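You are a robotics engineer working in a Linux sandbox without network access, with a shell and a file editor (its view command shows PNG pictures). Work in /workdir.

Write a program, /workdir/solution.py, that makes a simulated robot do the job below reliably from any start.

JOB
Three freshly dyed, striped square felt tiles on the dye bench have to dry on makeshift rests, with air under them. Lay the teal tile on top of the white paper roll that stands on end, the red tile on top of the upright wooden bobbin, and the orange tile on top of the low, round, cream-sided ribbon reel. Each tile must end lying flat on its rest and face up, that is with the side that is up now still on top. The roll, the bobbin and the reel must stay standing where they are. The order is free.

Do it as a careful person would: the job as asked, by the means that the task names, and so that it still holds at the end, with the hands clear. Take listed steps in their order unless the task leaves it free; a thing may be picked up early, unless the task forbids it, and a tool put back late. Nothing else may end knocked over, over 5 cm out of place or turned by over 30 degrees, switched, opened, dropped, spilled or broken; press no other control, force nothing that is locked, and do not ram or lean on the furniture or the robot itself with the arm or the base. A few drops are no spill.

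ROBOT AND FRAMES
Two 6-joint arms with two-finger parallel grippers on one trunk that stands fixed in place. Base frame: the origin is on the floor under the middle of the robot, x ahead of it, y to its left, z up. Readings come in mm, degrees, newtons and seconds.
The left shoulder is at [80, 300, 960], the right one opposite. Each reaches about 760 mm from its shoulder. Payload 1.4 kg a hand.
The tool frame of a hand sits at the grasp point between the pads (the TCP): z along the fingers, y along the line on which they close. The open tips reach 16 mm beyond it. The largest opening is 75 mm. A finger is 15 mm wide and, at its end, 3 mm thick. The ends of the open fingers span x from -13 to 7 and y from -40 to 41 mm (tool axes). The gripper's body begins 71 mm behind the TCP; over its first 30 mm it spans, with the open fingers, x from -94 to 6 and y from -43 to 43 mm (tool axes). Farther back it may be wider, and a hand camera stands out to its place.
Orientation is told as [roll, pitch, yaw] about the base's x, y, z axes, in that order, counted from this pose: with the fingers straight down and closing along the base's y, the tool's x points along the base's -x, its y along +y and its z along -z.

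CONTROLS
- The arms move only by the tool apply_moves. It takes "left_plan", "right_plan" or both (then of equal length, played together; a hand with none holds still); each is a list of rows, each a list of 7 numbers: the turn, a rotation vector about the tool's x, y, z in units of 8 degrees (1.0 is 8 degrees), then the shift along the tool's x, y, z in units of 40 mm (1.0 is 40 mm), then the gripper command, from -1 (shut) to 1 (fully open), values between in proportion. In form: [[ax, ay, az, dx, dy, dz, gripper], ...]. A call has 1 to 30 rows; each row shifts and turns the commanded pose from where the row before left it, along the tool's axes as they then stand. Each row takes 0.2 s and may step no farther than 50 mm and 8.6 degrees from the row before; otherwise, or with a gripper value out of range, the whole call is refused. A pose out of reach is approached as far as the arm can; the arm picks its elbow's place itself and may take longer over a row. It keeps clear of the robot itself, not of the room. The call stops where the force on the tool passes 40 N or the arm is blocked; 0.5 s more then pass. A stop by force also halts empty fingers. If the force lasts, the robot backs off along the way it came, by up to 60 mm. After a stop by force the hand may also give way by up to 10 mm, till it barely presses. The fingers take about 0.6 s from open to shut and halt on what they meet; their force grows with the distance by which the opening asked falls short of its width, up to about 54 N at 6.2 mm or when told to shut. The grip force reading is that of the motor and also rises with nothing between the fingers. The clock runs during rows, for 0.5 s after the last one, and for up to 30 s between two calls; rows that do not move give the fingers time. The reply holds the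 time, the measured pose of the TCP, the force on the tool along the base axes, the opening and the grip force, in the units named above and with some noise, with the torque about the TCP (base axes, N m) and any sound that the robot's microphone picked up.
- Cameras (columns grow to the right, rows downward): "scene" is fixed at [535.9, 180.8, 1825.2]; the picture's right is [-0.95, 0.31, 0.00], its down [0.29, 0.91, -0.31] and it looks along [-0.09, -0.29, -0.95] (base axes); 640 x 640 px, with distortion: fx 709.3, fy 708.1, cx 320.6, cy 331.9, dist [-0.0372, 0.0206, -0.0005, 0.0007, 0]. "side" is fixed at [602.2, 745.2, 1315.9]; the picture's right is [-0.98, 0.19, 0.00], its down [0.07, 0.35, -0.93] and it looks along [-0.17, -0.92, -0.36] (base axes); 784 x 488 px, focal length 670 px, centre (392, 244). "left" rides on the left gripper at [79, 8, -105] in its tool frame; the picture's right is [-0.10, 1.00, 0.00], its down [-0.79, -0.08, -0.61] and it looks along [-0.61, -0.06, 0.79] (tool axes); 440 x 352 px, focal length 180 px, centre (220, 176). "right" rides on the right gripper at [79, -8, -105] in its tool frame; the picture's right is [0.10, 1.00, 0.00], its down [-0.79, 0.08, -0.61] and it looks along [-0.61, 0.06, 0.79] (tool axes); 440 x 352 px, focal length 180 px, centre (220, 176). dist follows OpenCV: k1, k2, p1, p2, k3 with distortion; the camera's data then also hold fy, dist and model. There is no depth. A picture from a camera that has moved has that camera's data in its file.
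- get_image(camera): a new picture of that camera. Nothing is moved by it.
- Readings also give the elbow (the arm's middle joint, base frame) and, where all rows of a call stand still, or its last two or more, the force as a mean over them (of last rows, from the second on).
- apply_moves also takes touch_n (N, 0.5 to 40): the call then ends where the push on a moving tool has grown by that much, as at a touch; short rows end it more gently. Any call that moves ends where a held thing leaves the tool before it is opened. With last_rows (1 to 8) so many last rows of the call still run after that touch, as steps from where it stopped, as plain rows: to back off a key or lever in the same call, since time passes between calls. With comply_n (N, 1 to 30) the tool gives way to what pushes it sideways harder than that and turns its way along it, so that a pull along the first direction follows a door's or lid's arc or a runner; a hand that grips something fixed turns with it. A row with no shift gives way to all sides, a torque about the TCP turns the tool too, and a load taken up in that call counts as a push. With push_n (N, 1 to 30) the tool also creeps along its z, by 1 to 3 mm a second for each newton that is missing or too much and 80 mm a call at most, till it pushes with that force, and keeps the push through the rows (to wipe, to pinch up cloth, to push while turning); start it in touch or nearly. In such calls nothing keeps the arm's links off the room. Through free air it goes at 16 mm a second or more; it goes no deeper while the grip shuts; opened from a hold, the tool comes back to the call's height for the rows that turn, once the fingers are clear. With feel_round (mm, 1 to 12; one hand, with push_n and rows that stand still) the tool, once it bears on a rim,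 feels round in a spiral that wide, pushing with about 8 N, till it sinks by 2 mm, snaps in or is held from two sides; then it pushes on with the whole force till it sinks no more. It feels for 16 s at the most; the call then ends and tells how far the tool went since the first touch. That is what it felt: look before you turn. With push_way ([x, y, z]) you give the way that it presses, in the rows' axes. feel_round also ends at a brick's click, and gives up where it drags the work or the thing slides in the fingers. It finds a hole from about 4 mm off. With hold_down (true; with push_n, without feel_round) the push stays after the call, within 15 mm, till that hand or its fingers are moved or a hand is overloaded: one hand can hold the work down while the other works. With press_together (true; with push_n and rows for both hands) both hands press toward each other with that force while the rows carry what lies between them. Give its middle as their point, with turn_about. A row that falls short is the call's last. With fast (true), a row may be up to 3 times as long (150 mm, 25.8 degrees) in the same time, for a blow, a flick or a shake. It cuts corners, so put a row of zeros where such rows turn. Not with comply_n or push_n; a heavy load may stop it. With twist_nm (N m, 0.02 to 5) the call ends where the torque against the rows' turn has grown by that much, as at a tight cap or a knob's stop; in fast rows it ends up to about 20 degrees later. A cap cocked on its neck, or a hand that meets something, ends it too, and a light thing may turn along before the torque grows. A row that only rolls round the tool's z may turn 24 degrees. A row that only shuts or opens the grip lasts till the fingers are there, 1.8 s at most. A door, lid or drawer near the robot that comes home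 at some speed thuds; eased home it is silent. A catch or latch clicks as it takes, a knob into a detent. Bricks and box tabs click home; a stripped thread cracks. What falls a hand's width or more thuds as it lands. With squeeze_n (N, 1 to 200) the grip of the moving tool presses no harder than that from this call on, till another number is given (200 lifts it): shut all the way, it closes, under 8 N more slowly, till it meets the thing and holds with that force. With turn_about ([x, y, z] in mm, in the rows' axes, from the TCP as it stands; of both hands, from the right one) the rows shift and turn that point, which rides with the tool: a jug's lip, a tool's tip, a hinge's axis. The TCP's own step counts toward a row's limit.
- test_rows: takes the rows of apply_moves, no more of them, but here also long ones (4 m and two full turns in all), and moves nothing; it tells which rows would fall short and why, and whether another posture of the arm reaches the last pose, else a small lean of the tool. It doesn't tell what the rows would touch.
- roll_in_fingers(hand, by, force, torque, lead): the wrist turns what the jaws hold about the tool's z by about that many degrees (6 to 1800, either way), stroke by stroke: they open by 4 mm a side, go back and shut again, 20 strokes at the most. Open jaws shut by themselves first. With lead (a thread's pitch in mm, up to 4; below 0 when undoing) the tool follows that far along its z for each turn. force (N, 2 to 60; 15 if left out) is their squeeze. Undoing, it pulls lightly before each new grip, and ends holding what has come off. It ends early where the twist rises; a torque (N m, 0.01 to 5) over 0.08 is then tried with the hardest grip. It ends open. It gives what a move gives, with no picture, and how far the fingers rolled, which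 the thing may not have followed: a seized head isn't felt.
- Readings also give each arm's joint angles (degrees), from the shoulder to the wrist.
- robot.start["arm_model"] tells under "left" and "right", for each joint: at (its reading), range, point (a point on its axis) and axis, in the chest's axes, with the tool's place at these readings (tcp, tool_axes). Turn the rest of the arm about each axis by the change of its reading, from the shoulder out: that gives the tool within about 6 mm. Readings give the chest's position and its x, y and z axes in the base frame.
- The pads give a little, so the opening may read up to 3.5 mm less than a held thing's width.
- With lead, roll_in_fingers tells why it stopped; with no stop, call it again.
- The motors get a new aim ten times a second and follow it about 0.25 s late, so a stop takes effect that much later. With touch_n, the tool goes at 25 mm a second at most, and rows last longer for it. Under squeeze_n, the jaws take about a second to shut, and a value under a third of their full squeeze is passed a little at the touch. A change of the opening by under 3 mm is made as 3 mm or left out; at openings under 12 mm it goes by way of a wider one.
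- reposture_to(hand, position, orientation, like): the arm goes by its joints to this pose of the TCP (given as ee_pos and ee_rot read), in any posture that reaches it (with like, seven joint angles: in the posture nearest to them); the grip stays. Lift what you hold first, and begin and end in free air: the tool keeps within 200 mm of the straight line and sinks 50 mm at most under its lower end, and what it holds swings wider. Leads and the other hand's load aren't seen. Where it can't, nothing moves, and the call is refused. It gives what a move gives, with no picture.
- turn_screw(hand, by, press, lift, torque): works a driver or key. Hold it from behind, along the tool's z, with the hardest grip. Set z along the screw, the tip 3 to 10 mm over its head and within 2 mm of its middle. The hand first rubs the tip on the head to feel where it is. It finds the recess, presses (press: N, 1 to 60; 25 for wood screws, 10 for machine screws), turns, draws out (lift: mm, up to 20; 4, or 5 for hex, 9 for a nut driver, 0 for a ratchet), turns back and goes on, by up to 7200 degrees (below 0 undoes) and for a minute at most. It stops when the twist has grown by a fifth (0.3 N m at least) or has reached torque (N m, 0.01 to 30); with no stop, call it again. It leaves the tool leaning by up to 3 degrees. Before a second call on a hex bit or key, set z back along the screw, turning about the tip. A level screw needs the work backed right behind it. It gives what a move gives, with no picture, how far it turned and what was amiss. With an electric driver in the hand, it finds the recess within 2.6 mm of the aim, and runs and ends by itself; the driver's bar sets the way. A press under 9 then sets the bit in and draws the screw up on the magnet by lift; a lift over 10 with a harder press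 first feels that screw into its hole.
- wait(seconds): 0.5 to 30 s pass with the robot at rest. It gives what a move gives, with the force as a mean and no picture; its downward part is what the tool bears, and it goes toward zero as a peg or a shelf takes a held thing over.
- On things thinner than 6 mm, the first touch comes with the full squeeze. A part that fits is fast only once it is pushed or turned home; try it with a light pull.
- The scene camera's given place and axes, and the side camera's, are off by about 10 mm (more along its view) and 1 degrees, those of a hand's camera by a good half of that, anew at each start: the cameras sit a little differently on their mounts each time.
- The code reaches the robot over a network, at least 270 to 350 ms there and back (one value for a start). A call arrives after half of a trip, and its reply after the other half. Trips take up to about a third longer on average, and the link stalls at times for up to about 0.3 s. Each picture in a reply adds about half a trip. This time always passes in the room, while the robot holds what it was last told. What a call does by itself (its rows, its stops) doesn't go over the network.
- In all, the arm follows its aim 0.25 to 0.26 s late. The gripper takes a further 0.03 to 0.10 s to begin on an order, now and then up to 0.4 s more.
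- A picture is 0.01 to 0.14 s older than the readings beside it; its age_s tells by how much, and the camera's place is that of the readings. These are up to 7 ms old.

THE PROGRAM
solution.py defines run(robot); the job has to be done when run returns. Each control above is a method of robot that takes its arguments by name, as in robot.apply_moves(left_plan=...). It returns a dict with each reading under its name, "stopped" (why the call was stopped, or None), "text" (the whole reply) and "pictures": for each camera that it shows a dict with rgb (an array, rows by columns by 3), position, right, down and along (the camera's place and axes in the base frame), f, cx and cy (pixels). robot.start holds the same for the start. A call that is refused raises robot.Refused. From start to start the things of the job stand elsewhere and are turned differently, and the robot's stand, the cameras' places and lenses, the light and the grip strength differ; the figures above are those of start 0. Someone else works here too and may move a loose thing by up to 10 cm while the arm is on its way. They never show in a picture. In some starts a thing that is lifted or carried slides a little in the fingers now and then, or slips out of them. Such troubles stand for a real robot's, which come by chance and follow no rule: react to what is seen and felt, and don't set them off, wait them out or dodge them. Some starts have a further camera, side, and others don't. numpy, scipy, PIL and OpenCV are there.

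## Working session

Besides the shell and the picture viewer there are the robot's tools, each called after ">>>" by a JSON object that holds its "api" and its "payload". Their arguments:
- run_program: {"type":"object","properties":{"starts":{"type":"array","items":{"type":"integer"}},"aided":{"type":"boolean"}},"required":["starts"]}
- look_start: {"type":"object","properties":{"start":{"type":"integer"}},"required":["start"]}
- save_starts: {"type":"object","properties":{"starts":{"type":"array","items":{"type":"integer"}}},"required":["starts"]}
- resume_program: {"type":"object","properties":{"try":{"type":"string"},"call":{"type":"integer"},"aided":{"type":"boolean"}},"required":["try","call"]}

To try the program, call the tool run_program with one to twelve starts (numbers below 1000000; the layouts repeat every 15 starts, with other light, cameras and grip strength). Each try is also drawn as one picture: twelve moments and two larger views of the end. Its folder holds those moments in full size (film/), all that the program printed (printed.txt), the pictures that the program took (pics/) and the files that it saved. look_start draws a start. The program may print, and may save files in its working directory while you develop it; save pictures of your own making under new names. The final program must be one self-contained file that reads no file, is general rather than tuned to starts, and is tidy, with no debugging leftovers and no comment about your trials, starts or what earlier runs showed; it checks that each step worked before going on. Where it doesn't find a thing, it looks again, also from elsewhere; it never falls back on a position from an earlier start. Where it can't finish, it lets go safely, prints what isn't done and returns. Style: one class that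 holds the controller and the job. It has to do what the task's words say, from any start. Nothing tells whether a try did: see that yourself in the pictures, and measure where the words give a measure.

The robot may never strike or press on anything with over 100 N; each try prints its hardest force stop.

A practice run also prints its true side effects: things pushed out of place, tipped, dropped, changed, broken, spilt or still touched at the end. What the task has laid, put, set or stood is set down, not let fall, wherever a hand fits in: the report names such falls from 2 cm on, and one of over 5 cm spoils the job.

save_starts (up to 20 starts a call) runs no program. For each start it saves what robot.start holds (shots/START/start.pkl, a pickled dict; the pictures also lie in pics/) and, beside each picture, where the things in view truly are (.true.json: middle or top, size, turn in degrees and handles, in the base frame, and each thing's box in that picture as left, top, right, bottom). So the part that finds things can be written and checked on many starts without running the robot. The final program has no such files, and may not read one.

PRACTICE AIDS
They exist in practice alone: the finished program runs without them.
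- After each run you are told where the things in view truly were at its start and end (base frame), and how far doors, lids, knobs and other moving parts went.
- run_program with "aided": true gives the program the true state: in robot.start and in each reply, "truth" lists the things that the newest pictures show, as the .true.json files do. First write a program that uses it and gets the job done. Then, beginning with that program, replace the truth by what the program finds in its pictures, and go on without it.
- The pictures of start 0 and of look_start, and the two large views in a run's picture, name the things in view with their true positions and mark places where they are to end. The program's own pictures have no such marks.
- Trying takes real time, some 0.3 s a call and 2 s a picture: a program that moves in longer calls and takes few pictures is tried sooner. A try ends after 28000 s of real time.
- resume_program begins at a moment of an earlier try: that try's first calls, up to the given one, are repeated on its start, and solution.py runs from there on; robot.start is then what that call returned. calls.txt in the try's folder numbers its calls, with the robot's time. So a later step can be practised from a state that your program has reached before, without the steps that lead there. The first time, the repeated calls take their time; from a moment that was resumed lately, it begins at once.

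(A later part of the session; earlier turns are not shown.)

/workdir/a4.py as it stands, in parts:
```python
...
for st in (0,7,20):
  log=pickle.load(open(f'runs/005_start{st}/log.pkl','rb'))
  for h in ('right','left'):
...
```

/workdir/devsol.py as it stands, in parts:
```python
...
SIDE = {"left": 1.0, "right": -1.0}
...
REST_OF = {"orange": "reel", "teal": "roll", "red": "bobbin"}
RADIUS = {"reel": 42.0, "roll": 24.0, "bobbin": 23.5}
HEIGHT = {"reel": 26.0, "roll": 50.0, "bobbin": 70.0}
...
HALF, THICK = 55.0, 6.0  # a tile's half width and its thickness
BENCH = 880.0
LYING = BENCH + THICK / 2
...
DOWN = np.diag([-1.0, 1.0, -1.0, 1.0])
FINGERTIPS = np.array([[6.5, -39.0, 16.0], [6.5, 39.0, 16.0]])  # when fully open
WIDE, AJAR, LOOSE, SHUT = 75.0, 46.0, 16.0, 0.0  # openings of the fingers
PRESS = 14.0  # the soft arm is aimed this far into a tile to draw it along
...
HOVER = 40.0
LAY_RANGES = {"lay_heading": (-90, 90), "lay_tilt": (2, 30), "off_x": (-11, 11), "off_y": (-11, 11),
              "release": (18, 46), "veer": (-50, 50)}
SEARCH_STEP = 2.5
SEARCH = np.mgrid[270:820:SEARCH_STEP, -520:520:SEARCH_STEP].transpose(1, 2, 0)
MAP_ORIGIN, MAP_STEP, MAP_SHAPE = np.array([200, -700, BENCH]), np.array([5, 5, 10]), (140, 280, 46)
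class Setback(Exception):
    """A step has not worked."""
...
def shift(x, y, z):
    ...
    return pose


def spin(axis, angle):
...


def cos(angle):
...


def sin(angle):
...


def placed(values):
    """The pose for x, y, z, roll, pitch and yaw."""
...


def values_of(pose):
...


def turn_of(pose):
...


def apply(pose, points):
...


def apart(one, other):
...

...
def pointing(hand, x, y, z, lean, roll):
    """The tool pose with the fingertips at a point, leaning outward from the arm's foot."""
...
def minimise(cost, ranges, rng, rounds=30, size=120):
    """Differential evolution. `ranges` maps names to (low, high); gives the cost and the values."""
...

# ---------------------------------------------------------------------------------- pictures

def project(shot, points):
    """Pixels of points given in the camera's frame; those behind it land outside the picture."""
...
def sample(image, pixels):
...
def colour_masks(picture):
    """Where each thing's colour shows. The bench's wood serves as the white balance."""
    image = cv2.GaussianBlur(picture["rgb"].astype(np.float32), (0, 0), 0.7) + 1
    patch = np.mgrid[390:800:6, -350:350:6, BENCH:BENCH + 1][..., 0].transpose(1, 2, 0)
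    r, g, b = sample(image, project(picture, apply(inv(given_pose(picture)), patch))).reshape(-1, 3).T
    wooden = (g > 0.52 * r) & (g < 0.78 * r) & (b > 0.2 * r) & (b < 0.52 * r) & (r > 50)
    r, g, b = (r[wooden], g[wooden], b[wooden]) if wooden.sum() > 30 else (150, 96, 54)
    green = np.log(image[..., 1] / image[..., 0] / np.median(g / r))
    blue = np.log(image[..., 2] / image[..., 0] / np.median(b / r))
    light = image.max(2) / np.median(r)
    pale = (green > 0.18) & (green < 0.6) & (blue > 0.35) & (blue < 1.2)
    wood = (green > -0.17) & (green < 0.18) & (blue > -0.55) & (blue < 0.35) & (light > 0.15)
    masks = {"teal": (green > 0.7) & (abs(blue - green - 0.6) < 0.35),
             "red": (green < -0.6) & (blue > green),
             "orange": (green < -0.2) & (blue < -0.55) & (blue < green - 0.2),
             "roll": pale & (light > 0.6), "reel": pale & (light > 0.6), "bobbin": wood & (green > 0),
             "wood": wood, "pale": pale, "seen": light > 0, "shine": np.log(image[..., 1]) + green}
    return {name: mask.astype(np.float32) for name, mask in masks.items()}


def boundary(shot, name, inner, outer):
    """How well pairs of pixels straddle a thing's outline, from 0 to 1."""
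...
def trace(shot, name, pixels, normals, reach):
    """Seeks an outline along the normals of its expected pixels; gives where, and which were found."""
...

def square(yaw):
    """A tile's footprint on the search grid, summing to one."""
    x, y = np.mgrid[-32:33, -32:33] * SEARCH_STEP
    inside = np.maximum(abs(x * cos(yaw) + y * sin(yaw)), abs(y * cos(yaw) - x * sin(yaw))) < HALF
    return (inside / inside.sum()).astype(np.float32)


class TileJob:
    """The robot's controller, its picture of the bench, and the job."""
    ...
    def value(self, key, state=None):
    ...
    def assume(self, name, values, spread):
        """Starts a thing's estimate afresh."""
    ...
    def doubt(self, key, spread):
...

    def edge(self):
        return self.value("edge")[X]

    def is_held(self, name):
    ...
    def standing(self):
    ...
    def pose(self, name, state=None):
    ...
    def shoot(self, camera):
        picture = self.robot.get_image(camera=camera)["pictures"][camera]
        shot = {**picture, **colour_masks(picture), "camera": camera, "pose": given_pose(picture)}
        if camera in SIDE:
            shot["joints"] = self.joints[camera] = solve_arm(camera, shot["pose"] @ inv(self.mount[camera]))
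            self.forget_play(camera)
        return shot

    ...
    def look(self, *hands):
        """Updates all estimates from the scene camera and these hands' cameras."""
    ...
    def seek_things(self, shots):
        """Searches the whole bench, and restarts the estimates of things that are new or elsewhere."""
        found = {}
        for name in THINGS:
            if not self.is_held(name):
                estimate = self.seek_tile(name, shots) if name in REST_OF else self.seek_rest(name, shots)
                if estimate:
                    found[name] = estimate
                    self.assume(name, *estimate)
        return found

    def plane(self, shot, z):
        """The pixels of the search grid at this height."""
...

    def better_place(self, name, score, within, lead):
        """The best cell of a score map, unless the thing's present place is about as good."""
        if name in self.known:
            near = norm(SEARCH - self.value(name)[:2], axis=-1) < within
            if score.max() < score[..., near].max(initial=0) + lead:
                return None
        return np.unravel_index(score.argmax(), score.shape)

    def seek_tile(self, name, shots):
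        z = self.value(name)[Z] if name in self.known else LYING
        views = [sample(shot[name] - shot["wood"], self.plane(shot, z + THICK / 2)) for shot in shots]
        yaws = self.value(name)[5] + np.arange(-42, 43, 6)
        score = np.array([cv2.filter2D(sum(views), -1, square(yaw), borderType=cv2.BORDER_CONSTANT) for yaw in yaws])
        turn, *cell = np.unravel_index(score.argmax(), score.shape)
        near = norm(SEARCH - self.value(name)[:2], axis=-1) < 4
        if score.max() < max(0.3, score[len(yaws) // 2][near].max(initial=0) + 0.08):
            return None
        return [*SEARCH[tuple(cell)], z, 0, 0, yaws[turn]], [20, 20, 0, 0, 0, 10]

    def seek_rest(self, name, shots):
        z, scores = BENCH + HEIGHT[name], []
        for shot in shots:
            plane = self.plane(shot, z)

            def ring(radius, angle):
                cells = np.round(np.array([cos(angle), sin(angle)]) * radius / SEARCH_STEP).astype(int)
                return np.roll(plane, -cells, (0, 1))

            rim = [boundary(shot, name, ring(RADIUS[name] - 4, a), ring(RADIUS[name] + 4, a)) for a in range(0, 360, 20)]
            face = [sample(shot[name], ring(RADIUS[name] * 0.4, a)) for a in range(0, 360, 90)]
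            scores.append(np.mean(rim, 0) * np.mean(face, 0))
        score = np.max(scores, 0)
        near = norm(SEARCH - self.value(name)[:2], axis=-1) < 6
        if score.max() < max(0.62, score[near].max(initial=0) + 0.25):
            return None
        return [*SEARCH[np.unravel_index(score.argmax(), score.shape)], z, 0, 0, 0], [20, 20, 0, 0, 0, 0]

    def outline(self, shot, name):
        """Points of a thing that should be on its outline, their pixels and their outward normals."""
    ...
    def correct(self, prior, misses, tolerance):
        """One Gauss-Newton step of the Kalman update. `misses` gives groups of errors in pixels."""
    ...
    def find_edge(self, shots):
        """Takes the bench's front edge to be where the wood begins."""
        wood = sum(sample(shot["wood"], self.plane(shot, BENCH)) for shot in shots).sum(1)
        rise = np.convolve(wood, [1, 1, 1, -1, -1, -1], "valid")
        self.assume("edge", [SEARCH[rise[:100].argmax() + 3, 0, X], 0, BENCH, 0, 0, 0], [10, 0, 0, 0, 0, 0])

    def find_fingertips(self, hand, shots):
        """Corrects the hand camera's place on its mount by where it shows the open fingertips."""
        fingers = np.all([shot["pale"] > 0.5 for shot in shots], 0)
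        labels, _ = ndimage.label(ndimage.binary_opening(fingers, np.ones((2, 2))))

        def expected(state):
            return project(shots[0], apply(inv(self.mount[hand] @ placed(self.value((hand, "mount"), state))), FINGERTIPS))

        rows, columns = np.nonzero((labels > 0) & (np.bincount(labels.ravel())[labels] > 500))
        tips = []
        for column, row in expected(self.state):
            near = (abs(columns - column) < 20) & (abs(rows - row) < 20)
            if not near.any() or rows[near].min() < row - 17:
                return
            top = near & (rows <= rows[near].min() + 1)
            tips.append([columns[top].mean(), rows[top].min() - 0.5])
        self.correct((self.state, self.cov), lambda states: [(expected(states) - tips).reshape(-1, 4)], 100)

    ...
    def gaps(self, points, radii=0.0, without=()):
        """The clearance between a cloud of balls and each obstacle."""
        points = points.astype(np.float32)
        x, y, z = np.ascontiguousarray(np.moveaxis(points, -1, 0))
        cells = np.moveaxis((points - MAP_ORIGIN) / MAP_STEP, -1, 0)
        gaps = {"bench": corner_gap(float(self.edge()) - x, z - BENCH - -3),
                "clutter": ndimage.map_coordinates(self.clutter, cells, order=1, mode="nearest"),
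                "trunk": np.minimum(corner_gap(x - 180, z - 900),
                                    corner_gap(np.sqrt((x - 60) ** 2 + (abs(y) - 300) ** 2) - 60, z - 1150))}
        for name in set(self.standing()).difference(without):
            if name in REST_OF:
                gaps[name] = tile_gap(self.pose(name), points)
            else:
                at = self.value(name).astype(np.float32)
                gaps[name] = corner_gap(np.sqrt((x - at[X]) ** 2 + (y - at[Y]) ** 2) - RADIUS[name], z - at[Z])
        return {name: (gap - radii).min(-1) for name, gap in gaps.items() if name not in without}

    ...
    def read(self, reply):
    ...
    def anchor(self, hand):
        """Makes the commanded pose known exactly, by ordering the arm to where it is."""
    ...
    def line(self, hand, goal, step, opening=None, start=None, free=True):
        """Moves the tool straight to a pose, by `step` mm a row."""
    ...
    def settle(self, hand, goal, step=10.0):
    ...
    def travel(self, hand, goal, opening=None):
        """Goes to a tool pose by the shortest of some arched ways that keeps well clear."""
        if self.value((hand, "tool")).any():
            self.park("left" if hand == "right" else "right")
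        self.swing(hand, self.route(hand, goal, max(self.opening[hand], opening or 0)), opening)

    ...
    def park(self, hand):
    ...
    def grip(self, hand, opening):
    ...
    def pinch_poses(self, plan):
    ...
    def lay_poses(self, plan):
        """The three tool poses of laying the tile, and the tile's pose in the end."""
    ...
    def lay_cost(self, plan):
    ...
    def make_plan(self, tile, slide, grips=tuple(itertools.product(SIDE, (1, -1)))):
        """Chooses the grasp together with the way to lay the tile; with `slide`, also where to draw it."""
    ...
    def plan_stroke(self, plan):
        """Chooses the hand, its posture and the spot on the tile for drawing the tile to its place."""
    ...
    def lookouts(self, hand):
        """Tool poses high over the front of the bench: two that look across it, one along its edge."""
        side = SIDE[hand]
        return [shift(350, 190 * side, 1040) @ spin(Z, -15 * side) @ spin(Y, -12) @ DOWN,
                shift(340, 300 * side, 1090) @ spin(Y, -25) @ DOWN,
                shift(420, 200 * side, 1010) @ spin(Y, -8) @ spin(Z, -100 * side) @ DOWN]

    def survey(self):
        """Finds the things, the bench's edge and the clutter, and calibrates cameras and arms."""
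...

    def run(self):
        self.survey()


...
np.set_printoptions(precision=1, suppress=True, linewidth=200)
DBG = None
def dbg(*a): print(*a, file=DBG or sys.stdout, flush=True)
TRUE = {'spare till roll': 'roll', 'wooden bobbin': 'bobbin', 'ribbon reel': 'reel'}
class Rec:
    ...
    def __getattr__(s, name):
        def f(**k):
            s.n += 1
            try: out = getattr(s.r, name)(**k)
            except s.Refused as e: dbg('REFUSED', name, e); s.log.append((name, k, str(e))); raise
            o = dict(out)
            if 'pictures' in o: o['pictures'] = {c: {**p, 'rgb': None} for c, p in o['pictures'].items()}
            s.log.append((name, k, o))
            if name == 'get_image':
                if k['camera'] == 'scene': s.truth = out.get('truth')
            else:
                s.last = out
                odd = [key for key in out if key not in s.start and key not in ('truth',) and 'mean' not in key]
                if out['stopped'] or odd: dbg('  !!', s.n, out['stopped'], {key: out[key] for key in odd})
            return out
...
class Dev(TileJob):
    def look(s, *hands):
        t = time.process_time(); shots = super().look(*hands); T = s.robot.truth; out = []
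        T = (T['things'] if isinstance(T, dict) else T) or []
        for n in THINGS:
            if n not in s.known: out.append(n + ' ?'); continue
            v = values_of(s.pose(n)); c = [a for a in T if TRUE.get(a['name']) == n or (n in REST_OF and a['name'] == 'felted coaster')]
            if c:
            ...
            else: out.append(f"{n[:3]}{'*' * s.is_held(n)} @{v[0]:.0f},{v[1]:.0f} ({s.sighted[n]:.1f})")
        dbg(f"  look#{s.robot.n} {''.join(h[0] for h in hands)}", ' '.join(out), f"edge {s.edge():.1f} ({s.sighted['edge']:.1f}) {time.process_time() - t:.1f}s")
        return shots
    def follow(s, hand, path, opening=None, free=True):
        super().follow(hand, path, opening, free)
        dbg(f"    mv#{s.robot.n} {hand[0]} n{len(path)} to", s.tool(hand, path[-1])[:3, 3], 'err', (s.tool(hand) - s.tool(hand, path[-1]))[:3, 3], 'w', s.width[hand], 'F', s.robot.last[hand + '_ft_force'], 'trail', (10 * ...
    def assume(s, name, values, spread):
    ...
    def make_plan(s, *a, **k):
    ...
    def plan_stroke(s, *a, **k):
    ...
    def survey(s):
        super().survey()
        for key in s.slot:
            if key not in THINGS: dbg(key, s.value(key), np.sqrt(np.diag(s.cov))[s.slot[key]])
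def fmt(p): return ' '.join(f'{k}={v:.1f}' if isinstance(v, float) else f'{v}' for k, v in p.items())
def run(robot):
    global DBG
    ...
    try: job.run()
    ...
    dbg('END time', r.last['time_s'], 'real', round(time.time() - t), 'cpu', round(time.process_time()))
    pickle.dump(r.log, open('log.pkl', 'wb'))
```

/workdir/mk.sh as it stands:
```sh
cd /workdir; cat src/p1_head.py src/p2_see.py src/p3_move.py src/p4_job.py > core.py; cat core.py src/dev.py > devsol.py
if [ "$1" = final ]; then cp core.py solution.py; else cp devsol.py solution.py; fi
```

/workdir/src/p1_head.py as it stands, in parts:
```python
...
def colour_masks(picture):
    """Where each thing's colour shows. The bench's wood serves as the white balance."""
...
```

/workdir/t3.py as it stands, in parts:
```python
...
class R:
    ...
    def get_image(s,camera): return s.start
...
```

View /workdir/v/a.png

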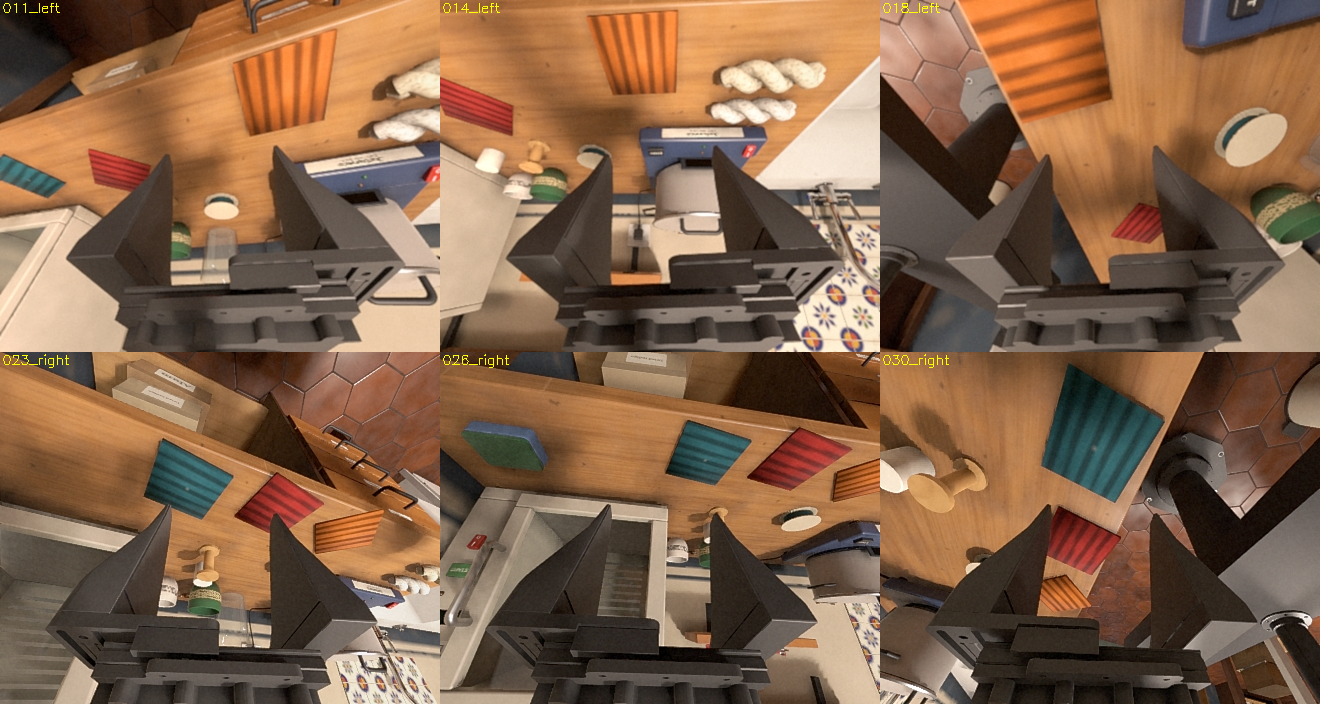

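```bash
cd /workdir && cat > ed.py <<'E'
import glob,re
def sub(old,new):
    hit=[f for f in sorted(glob.glob('/workdir/src/*.py')) if old in open(f).read()]
    assert len(hit)==1 and open(hit[0]).read().count(old)==1,(hit,old)
    s=open(hit[0]).read(); open(hit[0],'w').write(s.replace(old,new))
def fn(name,new):
    "replace a function or method in the p*.py files"
    n=0
    for f in sorted(glob.glob('/workdir/src/p*.py')):
        L=open(f).read().split('\n'); ind=len(new)-len(new.lstrip(' ')) if new else 4
        for i,l in enumerate(L):
            if l.startswith(' '*ind+'def '+name+'('):
                j=i+1
                while j<len(L) and (not L[j].strip() or L[j].startswith(' '*(ind+1))): j+=1
                while not L[j-1].strip(): j-=1
                L[i:j+(not new)]=new.rstrip('\n').split('\n') if new else []; open(f,'w').write('\n'.join(L)); n+=1; break
    assert n==1,(name,n)
E
cat > e.py <<'E'
from ed import *
sub('''    pale = (green > 0.18) & (green < 0.6) & (blue > 0.35) & (blue < 1.2)
    wood = (green > -0.17) & (green < 0.18) & (blue > -0.55) & (blue < 0.35) & (light > 0.15)
''','''    shade = np.clip(1 / light - 1, 0, 4)  # shadows take on the colour of the wood around them
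    lit_green, lit_blue = green + 0.08 * shade, blue + 0.25 * shade
    pale = (lit_green > 0.18) & (green < 0.6) & (lit_blue > 0.35) & (blue < 1.2)
    wood = (lit_green > -0.16) & (lit_green < 0.18) & (abs(lit_blue) < 0.55) & (light > 0.2)
''')
sub('(green < -0.2) & (blue < -0.55) & (blue < green - 0.2)','(lit_green < -0.17) & (lit_blue < -0.35) & (blue < green - 0.15)')
sub('wood & (green > 0)','wood & (lit_green > 0)')
sub('np.log(image[..., 1]) + green}','np.log(image[..., 1]) + lit_green}')
sub('SEARCH = np.mgrid[270:820:SEARCH_STEP, -520:520:SEARCH_STEP].transpose(1, 2, 0)','SEARCH = np.mgrid[-275:275:SEARCH_STEP, -500:500:SEARCH_STEP, 0:1][..., 0].transpose(1, 2, 0)\nSEARCH_X = 545.0  # the search is centred this far ahead of the robot')
fn('better_place','')
fn('plane','''    def plane(self, shot, frame):
        """The pixels of the search grid, laid out in this frame."""
        return project(shot, apply(inv(self.camera(shot)) @ frame, SEARCH).astype(np.float32))
''')
fn('pixels','')
fn('seek_tile','''    def seek_tile(self, name, shots):
        """Gives a new estimate if the tile fits clearly better elsewhere; forgets it if it is gone."""
        if name not in self.known:
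            self.state[self.slot[name]] = SEARCH_X, 0, LYING, 0, 0, 0
        frame = self.pose(name) @ shift(0, 0, THICK / 2)
        view = sum(np.clip((inv(frame) @ self.camera(shot))[Z, 3] / 150 - 0.15, 0, 1)  # flat views count less
                   * sample(shot[name] - shot["wood"], self.plane(shot, frame)) for shot in shots).astype(np.float32)
        yaws = np.arange(-42, 43, 6)
        score = np.array([cv2.filter2D(view, -1, square(yaw), borderType=cv2.BORDER_CONSTANT) for yaw in yaws])
        here = score[len(yaws) // 2][norm(SEARCH, axis=-1) < 4].max() if name in self.known else 0
        if score.max() > max(0.3, here + 0.08):
            turn, *cell = np.unravel_index(score.argmax(), score.shape)
            moved = placed(self.value(name)) @ shift(*SEARCH[tuple(cell)]) @ spin(Z, yaws[turn])
            return values_of(moved), np.maximum(self.spread(name), [20, 20, 0, 0, 0, 10])
        if here < -0.3 and not self.is_held(name):
            self.known.discard(name)
        return None
''')
sub('''    def edge(self):''','''    def spread(self, key):
        return np.sqrt(abs(np.diag(self.cov)[self.slot[key]]))

    def edge(self):''')
fn('seek_rest','''    def seek_rest(self, name, shots):
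        """Gives a new estimate if the rest's top shows clearly elsewhere and no picture denies it."""
        frame = shift(SEARCH_X, 0, BENCH + HEIGHT[name])
        scores, bare = zip(*(disc_score(shot, name, self.plane(shot, frame)) for shot in shots))
        denied = (np.array(bare) > 0.9) & (ndimage.maximum_filter(scores, (1, 7, 7)) < 0.35)
        score, cells, least = np.max(scores, 0) * ~denied.any(0), apply(frame, SEARCH), 0.65
        if name in self.known:
            away = norm(cells - self.value(name)[:3], axis=-1)
            score, least = score * (away < 130), max(0.72, score[away < 7].max(initial=0) + 0.3)
        if score.max() < least:
            return None
        return [*cells[np.unravel_index(score.argmax(), score.shape)], 0, 0, 0], [20, 20, 0, 0, 0, 0]
''')
sub('''def square(yaw):''','''def disc_score(shot, name, plane):
    """How well a rest's top fits at each cell of the search grid, and how much wood shows there."""
    def ring(radius, count):
        angles = np.arange(count) * 360 / count
        cells = np.round(np.c_[cos(angles), sin(angles)] * radius / SEARCH_STEP).astype(int)
        return [np.roll(plane, -cell, (0, 1)) for cell in cells]

    face, inner, outer = ring(0.4 * RADIUS[name], 4), ring(RADIUS[name] - 4, 18), ring(RADIUS[name] + 4, 18)
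    rim = np.mean([boundary(shot, name, *pair) for pair in zip(inner, outer)], 0)
    return (rim * np.mean([sample(shot[name], pixels) for pixels in face], 0),
            np.mean([sample(shot["wood"], pixels) for pixels in face + inner[::3]], 0))


def square(yaw):''')
sub('self.plane(shot, BENCH)) for shot in shots).sum(1)','self.plane(shot, shift(SEARCH_X, 0, BENCH))) for shot in shots).sum(1)')
sub('[SEARCH[rise','[SEARCH_X + SEARCH[rise')
sub('''        fingers = np.all([shot["pale"] > 0.5 for shot in shots], 0)
        labels, _ = ndimage.label(ndimage.binary_opening(fingers, np.ones((2, 2))))
''','''        colour = np.mean([np.ptp(shot["rgb"], axis=2) for shot in shots], 0)
''')
fn('find_fingertips','''    def find_fingertips(self, hand, shots):
        """Corrects the hand camera's place on its mount by where it shows the open, grey fingers end."""
        def expected(state):
            camera = self.mount[hand] @ placed(self.value((hand, "mount"), state))
            return project(shots[0], apply(inv(camera), FINGERTIPS))

        tips = [fingertip(shots, pixel) for pixel in expected(self.state)]
        if all(tip is not None for tip in tips):
            self.correct((self.state, self.cov), lambda states: [(expected(states) - tips).reshape(-1, 4)], 100)
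''')
sub('''def disc_score(''','''def fingertip(shots, expected):
    """The pixel where a finger ends, from those pictures that show it against a coloured ground."""
    left, top = np.round(expected).astype(int) - 22
    tips = []
    for shot in shots:
        colour = cv2.GaussianBlur(np.ptp(shot["rgb"][top:top + 45, left:left + 45], axis=2).astype(float), (0, 0), 0.6)
        dull, rich = np.percentile(colour, [3, 50])
        labels, _ = ndimage.label(colour < (dull + rich) / 2)
        rows, columns = np.nonzero(labels == np.bincount(labels[-1], labels[-1] > 0).argmax())
        if rich - dull > 30 and 3 < rows.min() < 38 and np.ptp(columns[rows < rows.min() + 6]) < 10:
            tips.append([columns[rows < rows.min() + 2].mean(), rows.min() - 0.5])
    return np.median(tips, 0) + [left, top] if tips else None


def disc_score(''')
sub('shift(340, 300 * side, 1090) @ spin(Y, -25) @ DOWN','shift(360, 240 * side, 1120) @ spin(Y, -35) @ DOWN')
sub('z - BENCH - -3','z - (BENCH - 3)')
sub('''        if self.value((hand, "tool")).any():
            self.park("left" if hand == "right" else "right")
''','''        self.park("left" if hand == "right" else "right")
''')
sub('''    def run(self):
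        self.survey()
''','''    def has_moved(self, tile, before):
        change = self.value(tile) - before
        return tile not in self.known or norm(change[:2]) > 7 or abs(sin(2 * change[5])) > sin(12)

    def stroke(self, plan):
        """Presses the shut fingertips on the tile and draws it toward its place at the edge."""
        tile, before = plan["tile"], self.value(plan["tile"])
        cost, spot, hand = self.plan_stroke(plan)
        if cost > 60:
            raise Setback("no fingertip can reach it")

        def fingertips(x, y, z):
            return pointing(hand, x, y, z, spot["lean"], spot["roll"])

        def over_tile(height):
            return fingertips(*self.value(tile)[:3] + [spot["dx"], spot["dy"], THICK / 2 + height])

        def tip():
            return (self.tool(hand) @ shift(-3, 0, 16))[:3, 3]

        self.travel(hand, over_tile(HOVER - 10), SHUT)
        self.look(hand)
        if self.has_moved(tile, before):
            return
        self.line(hand, over_tile(10), 10)
        self.line(hand, over_tile(-10), 5, free=False)
        lead = np.array([0, 0, -PRESS])
        for _ in range(6):
            way = np.array([plan["x"], plan["y"], self.value(tile)[Z]]) - self.value(tile)[:3]
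            way[X] = max(way[X], self.edge() + 12 - (tip() + lead)[X])
            if abs(way[X]) < 2 and abs(way[Y]) < 8:
                break
            start = tip() + lead
            self.line(hand, fingertips(*start + way), 4, start=fingertips(*start), free=False)
            lead[:2] = np.clip((start + way - tip())[:2], -15, 15)
            self.assume(tile, self.value(tile) + [*0.85 * (tip() - start + lead)[:2], 0, 0, 0, 0], [10, 10, 0, 0, 0, 5])
            self.look(hand)
            if tile not in self.known or abs(apply(inv(self.pose(tile)), tip()[None])).max() > HALF - 3:
                break
        self.line(hand, shift(0, 0, HOVER) @ self.tool(hand), 8)
        self.doubt(tile, [3, 3, 0, 0, 0, 2])
        self.look(hand)

    def bring_to_edge(self, tile):
        """Strokes the tile until it overhangs the bench well; gives the plan for taking it from there."""
        wish, wished_at = None, None
        for attempt in range(6):
            self.require(tile, REST_OF[tile])
            x, y, _, _, _, yaw = self.value(tile)
            if wish is None or abs(sin(2 * (yaw - wished_at))) > sin(20) or abs(y - wish["y"]) > 125:
                wish, wished_at = self.make_plan(tile, slide=True), yaw
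            if x < self.edge() + 35:
                plan = self.make_plan(tile, slide=False, grips=[(wish["hand"], wish["up"])])
                if plan["cost"] < wish["cost"] + 1 + attempt:
                    return plan
            self.stroke(wish)
        raise Setback("it could not be drawn to the edge")

    def pinch(self, plan):
        """Slips the fingers around the overhang, tips the tile up and grips it."""
        hand, tile, before = plan["hand"], plan["tile"], self.value(plan["tile"])

        def fresh_poses():
            self.look(hand)
            if self.has_moved(tile, before):
                raise Setback("it has moved")
            plan["x"], plan["y"], _, _, _, yaw = self.value(tile)
            plan["turn"] = yaw - plan["pinch_heading"]
            return self.pinch_poses(plan)

        self.travel(hand, shift(0, 0, HOVER) @ self.pinch_poses(plan)[2], AJAR)
        self.settle(hand, fresh_poses()[2])
        tipped, around, clear = fresh_poses()
        if apart(self.tool(hand), clear) > 4:
            self.settle(hand, clear)
        self.settle(hand, around, 7)
        self.line(hand, shift(0, 0, 5) @ tipped, 5, opening=LOOSE)
        self.grip(hand, SHUT)
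        self.held = plan
        self.assume(tile, [plan["ahead"], plan["beside"], 0, 0, 0, plan["turn"]], [4, 4, 0.5, 1, 1, 3])
        self.line(hand, shift(0, 0, 25) @ tipped, 10)

    def check_hold(self):
        """Looks how the tile sits in the fingers, and plans the laying anew if that calls for it."""
        plan = self.held
        hand, tile = plan["hand"], plan["tile"]
        if not self.grips_something(hand):
            raise Setback("it is not in the fingers")
        self.doubt(tile, [2, 2, 0, 0, 0, 2])
        self.look(hand)
        plan["ahead"], plan["beside"], _, _, _, plan["turn"] = self.value(tile)
        now = float(self.lay_cost(plan))
        if now > plan.get("lay_cost", -1) + 1:
            cost, best = minimise(lambda values: self.lay_cost({**plan, **values}), LAY_RANGES, self.rng, rounds=20)
            plan.update(best if cost < now - 0.7 else {}, lay_cost=min(cost + 0.7, now))
        return self.lay_poses(plan)

    def grips_something(self, hand):
        return self.opening[hand] == SHUT and self.width[hand] > 1.2

    def lay(self):
        """Carries the tile over its rest, sets it on the far rim and lowers its near side."""
        plan = self.held
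        hand, tile = plan["hand"], plan["tile"]
        for _ in range(8):
            tipped, around, clear, laid = self.check_hold()
            miss = (self.tool(hand) - tipped)[:3, 3]
            if norm(miss[:2]) > 15 or norm(turn_of(inv(tipped) @ self.tool(hand))) > 8:
                self.travel(hand, shift(0, 0, HOVER) @ tipped)
            elif norm(miss[:2]) > 5 or miss[Z] > 20:
                if norm(miss[:2]) > 2:
                    self.line(hand, shift(0, 0, miss[Z]) @ tipped, 8)
                self.settle(hand, shift(0, 0, 12) @ tipped, 7)
            else:
                break
        else:
            raise Setback("it could not be brought over its rest")
        self.line(hand, tipped, 3)
        if not self.grips_something(hand):
            raise Setback("it is not in the fingers")
        self.let_go(around, clear, laid)
        self.look(hand)
        if not self.is_laid(tile):
            raise Setback("it does not lie flat on its rest")

    def let_go(self, around, clear, laid):
        plan, self.held = self.held, None
        hand = plan["hand"]
        self.assume(plan["tile"], values_of(laid), [5, 5, 3, 3, 3, 5])
        self.grip(hand, LOOSE)
        self.line(hand, around, 3, opening=plan["release"])
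        if apart(self.tool(hand), around) > 2:
            self.line(hand, around, 3)
        self.line(hand, clear, 5)
        self.line(hand, shift(0, 0, HOVER) @ clear, 12)

    def is_laid(self, tile):
        rest = REST_OF[tile]
        off = self.value(tile) - self.value(rest) - [0, 0, THICK / 2, 0, 0, 0]
        return (tile in self.standing() and norm(off[:2]) < RADIUS[rest] - 4
                and abs(off[Z]) < 6 and norm(off[3:5]) < 6)

    def require(self, *names):
        """Looks again, from more and more places, until these things are found."""
        for hand in SIDE:
            for tool in self.lookouts(hand):
                if self.known.issuperset(names):
                    return
                self.travel(hand, tool)
                self.look(hand)
        if not self.known.issuperset(names):
            raise Setback(f"not found: {', '.join(set(names) - self.known)}")

    def recover(self):
        """Takes stock after a step that has failed."""
        if self.held and not self.grips_something(self.held["hand"]):
            tile, self.held = self.held["tile"], None
            self.assume(tile, [0] * 6, [0] * 6)
            self.known.discard(tile)
        for hand in SIDE:
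            if self.tool(hand)[Z, 3] < BENCH + 30 and self.opening[hand] == SHUT:
                self.line(hand, shift(0, 0, HOVER) @ self.tool(hand), 10)
            self.anchor(hand)
        self.look()

    def run(self):
        self.survey()
        for tile in REST_OF:
            for _ in range(3):
                try:
                    if not self.held:
                        self.pinch(self.bring_to_edge(tile))
                    self.lay()
                    break
                except Setback as setback:
                    print(f"The {tile} tile: {setback}.")
                    self.recover()
                    if self.is_laid(tile):
                        break
        for hand in SIDE:
            self.park(hand)
        self.look()
        for tile, rest in REST_OF.items():
            if not self.is_laid(tile):
                print(f"Not done: the {tile} tile does not lie on the {rest}.")
''')
sub("and 'mean' not in key]","and 'mean' not in key and 'joints allow' not in key]")
sub("np.sqrt(np.diag(s.cov))[s.slot[key]])","s.spread(key))")
sub("        t = time.process_time(); shots = super().look","        SNAP.append((len(s.robot.log), hands, pickle.dumps({k: v for k, v in s.__dict__.items() if k not in ('robot', 'clutter')})))\n        t = time.process_time(); shots = super().look")
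sub("DBG = None\n","DBG = None; SNAP = []\n")
sub("pickle.dump(r.log, open('log.pkl', 'wb'))","pickle.dump((r.log, SNAP, None if job.clutter is None else job.clutter.astype(np.float16)), open('log.pkl', 'wb'))")
sub('f"  look#{s.robot.n} ','f"  look{len(SNAP) - 1} ')
sub(", 'trail', (10 * (s.order[hand] - s.joints[hand])).round())",")")
E
python3 e.py && sh mk.sh && cat > rp.py <<'E'
from devsol import *
import glob,os
def load(d):
    d='/workdir/runs/'+d; L=pickle.load(open(d+'/log.pkl','rb'))
    log,snap,cl=L if isinstance(L,tuple) else (L,[],None)
    fs=[f for f in sorted(glob.glob(d+'/pics/*.png'),key=lambda f:int(os.path.basename(f).split('_')[0])) if not os.path.basename(f).startswith('000')]
    for (n,k,o),f in zip([l for l in log if l[0]=='get_image'],fs): assert k['camera'] in f; o['pictures'][k['camera']]['file']=f
    return log,snap,cl
class Play:
    class Refused(Exception): pass
    def __init__(s,log,i=1): s.log=log; s.i=i; s.start=log[0][2]
    def __getattr__(s,name):
        def f(**k):
            n,kk,o=s.log[s.i]; s.i+=1; assert n==name,(n,name)
            if n=='get_image': p=o['pictures'][k['camera']]; o={**o,'pictures':{k['camera']:{**p,'rgb':cv2.imread(p['file'])[...,::-1].copy()}}}
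            return o
        return f
def at(run,k,cls=Dev):
    log,snap,cl=run; i,hands,st=snap[k]; j=cls(Rec(Play(log,i))); j.__dict__.update(pickle.loads(st)); j.clutter=None if cl is None else cl.astype(np.float32); return j,hands
def draw(j,shot,sc=1.5):
    im=(255*(shot['rgb'][...,::-1]/255)**.7).astype(np.uint8); im=cv2.resize(im,None,fx=sc,fy=sc,interpolation=cv2.INTER_CUBIC)
    for n in j.known:
        o=j.outline(shot,n)
        if o:
            px,f=trace(shot,'wood' if n=='edge' else n,o[1],o[2],3)[:2]
            for p,ok in zip(o[1][::2],f[::2]): cv2.circle(im,tuple(np.round((p+.5)*sc-.5).astype(int)),1,(0,255,0) if ok else (255,0,255),-1)
    return im
def show(d,ks,cols=2):
    run=load(d); ims=[]
    for k in ks:
        j,h=at(run,k); shots=j.look(*h); row=[]
        c=project(shots[0],apply(inv(j.camera(shots[0])),(j.tool(h[0])@shift(0,0,30))[None,:3,3] if h else np.array([[600,0,900.]])))[0]
        row.append(cv2.getRectSubPix(draw(j,shots[0],1.1),(330,352),tuple(float(v) for v in c*1.1)))
        row.append(draw(j,shots[1],1) if h else np.zeros((352,440,3),np.uint8)); ims.append(np.hstack(row)); cv2.putText(ims[-1],str(k),(3,15),0,.6,(0,255,255))
    while len(ims)%cols: ims.append(ims[0]*0)
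    cv2.imwrite('/workdir/v/a.png',np.vstack([np.hstack(ims[i:i+cols]) for i in range(0,len(ims),cols)]))
if __name__=='__main__': show(sys.argv[1],list(map(int,sys.argv[2:])))
E
cat > t6.py <<'E'
from rp import *
import devsol
ims=[]
for s in (0,6,8):
    log,_,_=load(f'011_start{s}'); j=TileJob(Play(log)); t=time.time()
    ft=devsol.fingertip
    def f2(shots,e): print([ft([x],e) for x in shots],e); return ft(shots,e)
    devsol.fingertip=f2; j.survey(); devsol.fingertip=ft
    print(time.time()-t,[j.value((h,'mount')) for h in SIDE],[j.value((h,'tool')) for h in SIDE],j.value('bobbin'))
    h=(j.clutter<0).sum(2); ims.append(cv2.resize(cv2.applyColorMap((np.sqrt(h/46)*255).astype(np.uint8)[::-1,::-1],cv2.COLORMAP_JET),None,fx=2,fy=2,interpolation=0))
    for tile in REST_OF:
        t=time.time(); p=j.make_plan(tile,True); print(fmt(p),time.time()-t); c=j.plan_stroke(p); print(c[0],fmt(c[1]),c[2])
        j.assume(tile,values_of(j.lay_poses(p)[3]),[0]*6)
cv2.imwrite('v/a.png',np.vstack(ims))
E
python3 t3.py | tail -4; python3 t6.py
```

```text
21 [0.1 0.7 0.1 0.2 2.  0.8] [1.  1.  0.9 0.7 1.  1. ] 0.58
36 [0.1 0.5 0.2 0.2 2.3 0.3] [1.  1.  0.9 0.9 1.  0.7] 0.58
39 [0.1 0.5 0.3 0.7 1.5 0.2] [0.7 1.  1.  0.9 1.  0.7] 0.62
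[0.1 0.6 0.2 0.3 0.5 0.2]
[array([171.2, 162.5]), array([172. , 163.5]), None] [169.3 158.5]
[array([273.9, 154.5]), None, None] [269.2 150.2]
[None, array([168. , 152.5]), None] [171.1 149.2]
[array([276. , 161.5]), array([275.1, 160.5]), array([276. , 162.5])] [271.2 157.8]
9.952852487564087 [array([-2.6, -3.3,  1.8,  0.2, -0.1, -0. ]), array([-0.8, -3.1,  8.9,  0.1, -0.1, -0. ])] [array([ 0.1,  0.8, -1.8, -0.8, -0. , -1.9]), array([-0.2, -1. , -3.9, -0.3, -0.9, -1.6])] [ 613.  -121.1  950.     0.     0.     0. ]
orange left 1 x=408.8 y=115.5 turn=20.6 ahead=58.2 beside=-28.3 pinch_heading=22.9 pinch_tilt=26.4 lay_heading=-15.4 lay_tilt=18.5 off_x=-2.0 off_y=1.2 release=31.2 veer=17.9 cost=13.4 2.1480939388275146
0.20906895588387495 dx=26.1 dy=-0.8 lean=8.6 roll=-5.2 left
teal left 1 x=400.3 y=-218.4 turn=62.0 ahead=59.5 beside=20.5 pinch_heading=-70.5 pinch_tilt=20.8 lay_heading=-52.4 lay_tilt=14.0 off_x=5.0 off_y=2.0 release=44.4 veer=45.0 cost=15.7 2.1872873306274414
0.9687776915155775 dx=21.3 dy=0.3 lean=5.8 roll=-0.5 right
red right -1 x=402.7 y=-53.1 turn=-6.4 ahead=48.6 beside=37.5 pinch_heading=-3.5 pinch_tilt=26.5 lay_heading=-2.5 lay_tilt=2.0 off_x=-1.4 off_y=0.1 release=45.8 veer=-14.0 cost=7.9 2.154662847518921
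0.3191189621868546 dx=18.0 dy=0.0 lean=10.8 roll=1.9 right
[array([172. , 168.5]), None, None] [169.9 159.8]
[array([268.8, 161.5]), None, array([289.7, 152.5])] [267.7 151.4]
[array([166.5, 152.5]), array([166.5, 152.5]), array([167. , 151.5])] [169.1 150.4]
[array([267.3, 160.5]), array([267.5, 160.5]), None] [268.7 158.7]
9.440239906311035 [array([-4.5, -6.2,  6.4,  0.4, -0.4,  0.4]), array([ 1.9, -2.1,  1.2,  0.1,  0.1,  0.1])] [array([ 4.6,  6.2, -8.8,  0.7, -0.2,  1.8]), array([ 1.8,  1.2, -0. ,  0.1,  0. ,  1. ])] [ 587.3 -259.8  950.     0.     0.     0. ]
orange right -1 x=396.1 y=156.0 turn=-78.4 ahead=53.0 beside=-36.0 pinch_heading=85.0 pinch_tilt=17.3 lay_heading=8.1 lay_tilt=18.4 off_x=-1.7 off_y=0.8 release=31.3 veer=-50.0 cost=13.3 2.165567636489868
1.2095268685791063 dx=23.4 dy=-0.4 lean=7.5 roll=-28.0 left
teal right 1 x=397.8 y=-313.3 turn=-49.1 ahead=59.9 beside=-10.7 pinch_heading=34.6 pinch_tilt=26.7 lay_heading=-26.9 lay_tilt=13.7 off_x=2.4 off_y=1.4 release=39.4 veer=8.9 cost=9.9 2.1462883949279785
0.23962736594805623 dx=20.0 dy=0.3 lean=5.1 roll=-14.5 right
red left 1 x=400.9 y=-137.8 turn=110.1 ahead=25.4 beside=50.0 pinch_heading=-85.0 pinch_tilt=19.9 lay_heading=-90.0 lay_tilt=3.7 off_x=-0.7 off_y=0.2 release=46.0 veer=21.5 cost=4.6 2.131964683532715
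2.0473812233628665 dx=29.9 dy=-0.4 lean=18.0 roll=48.4 right
[array([166.2, 154.5]), None, None] [168.1 158.3]
[array([275.9, 145.5]), None, array([275.5, 145.5])] [271.5 149.8]
[None, array([160.4, 153.5]), None] [168.8 148.6]
[array([264.8, 161.5]), None, None] [267.2 156.9]
9.220853090286255 [array([-1.6,  1.6, 10.8, -0.2,  0. , -0.1]), array([ 5.2, -2.9,  4.1,  0.2,  0.3,  0.2])] [array([-0.3, -2.9,  3.7, -0. , -0.5, -3.4]), array([-1.3,  2.6, -5.9, -0.8, -0.2,  2. ])] [594.5 -26.5 950.    0.    0.    0. ]
orange left -1 x=354.0 y=255.7 turn=55.9 ahead=61.2 beside=15.6 pinch_heading=-55.1 pinch_tilt=32.0 lay_heading=-0.5 lay_tilt=18.6 off_x=-2.2 off_y=-1.0 release=31.0 veer=11.8 cost=18.4 2.1814932823181152
0.33735275983873014 dx=14.9 dy=-0.6 lean=0.0 roll=-43.8 left
teal right -1 x=353.2 y=-292.4 turn=82.9 ahead=47.1 beside=39.1 pinch_heading=-63.3 pinch_tilt=32.0 lay_heading=21.5 lay_tilt=10.9 off_x=-0.3 off_y=0.3 release=46.0 veer=-18.5 cost=10.7 2.1754090785980225
0.9486783396252455 dx=23.4 dy=-0.3 lean=9.9 roll=64.0 right
red left -1 x=356.5 y=-76.7 turn=21.6 ahead=27.7 beside=50.0 pinch_heading=-60.6 pinch_tilt=32.0 lay_heading=-20.4 lay_tilt=2.0 off_x=-0.1 off_y=-0.4 release=45.1 veer=30.9 cost=9.6 2.2174718379974365
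1.3697487963393868 dx=29.2 dy=0.4 lean=11.8 roll=49.3 right
```

View /workdir/v/a.png

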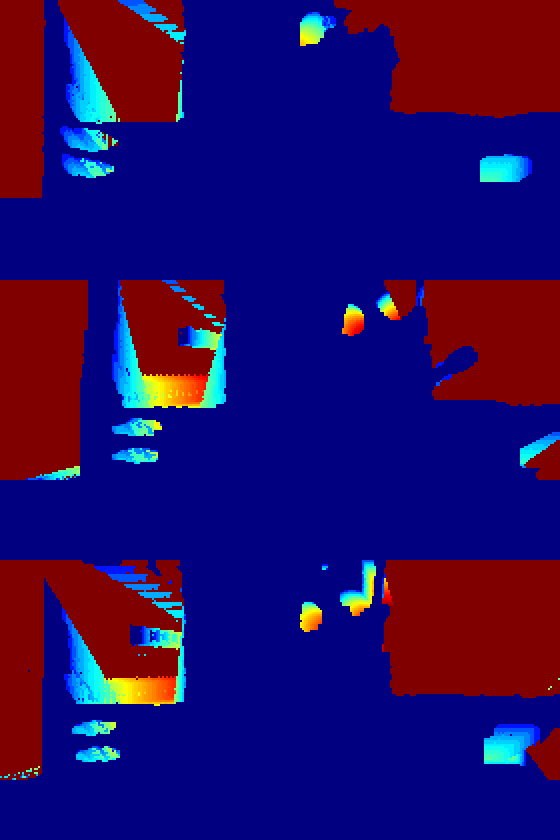

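```bash
cd /workdir && cat > t7.py <<'E'
from rp import *
import lab
OUT=np.array([(6.5,52,-20),(6.5,40.5,16),(6.5,37.5,16),(-12,37.5,16),(-16,37.5,2),(-25,37.5,-12)])
def curve(j,h,p,side):
    px=project(p,apply(inv(j.mount[h]),OUT*[1,side,1])); L=np.r_[0,np.cumsum(norm(np.diff(px,axis=0),axis=1))]; at=np.arange(0,L[-1],1.5)
    c=np.c_[np.interp(at,L,px[:,0]),np.interp(at,L,px[:,1])]; t=np.gradient(c,axis=0); n=t[:,::-1]*[1,-1]/norm(t,axis=1)[:,None]; return px,c,n
acc={};SH={}
for s in range(55):
    d,t=lab.load(s); j=TileJob(type('R',(),{'start':d}))
    for h in SIDE:
        p=d['pictures'][h]; im=np.log(p['rgb'].astype(np.float32)+20)
        for side in(-1,1):
            px,c,n=curve(j,h,p,side); g=np.mgrid[-16:16.1:.5,-16:16.1:.5].reshape(2,-1).T
            sc=np.sqrt(norm(sample(im,g[:,None]+c+n)-sample(im,g[:,None]+c-n),axis=2)).mean(1); b=g[sc.argmax()]
            SH.setdefault((h,side),[]).append(b); k=p['f']/180
            G=np.moveaxis(np.mgrid[-15:75:.25,-45:45:.25],0,-1)[...,::-1]*k+px[1]+b+[side*15,0]
            acc.setdefault((h,side),[]).append(sample(p['rgb'],G)); acc[h,side,'c']=((c-px[1]-[side*15,0])/k+[45,15])*4
ims=[]
for key,v in SH.items():
    print(key,np.median(v,0),np.percentile(v,84,0)-np.percentile(v,50,0))
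    im=np.clip(np.median(acc[key],0)[...,::-1]*2,0,255).astype(np.uint8).copy()
    for p in acc[(*key,'c')]: cv2.circle(im,tuple(p.round().astype(int)),1,(0,255,0),-1)
    ims.append(im)
log,_,_=load('011_start6'); r=[]
for i in (7,20,23):
    p=Play(log,i).get_image(**log[i][1])['pictures']; p=list(p.values())[0]; m=colour_masks(p); im=p['rgb'][...,::-1].copy(); im[m['wood']>0]//=np.array([2,1,3],np.uint8); r.append(cv2.resize(im,(480,420)))
cv2.imwrite('v/a.png',np.vstack([np.hstack(ims),np.hstack(r)]))
E
python3 t7.py
```

```text
('left', -1) [0.5 7.5] [4.  6.5]
('left', 1) [1.5 8.5] [4.2 7.5]
('right', -1) [-1.  7.] [4.5 7. ]
('right', 1) [-0.5  5.5] [3.2 6.2]
```

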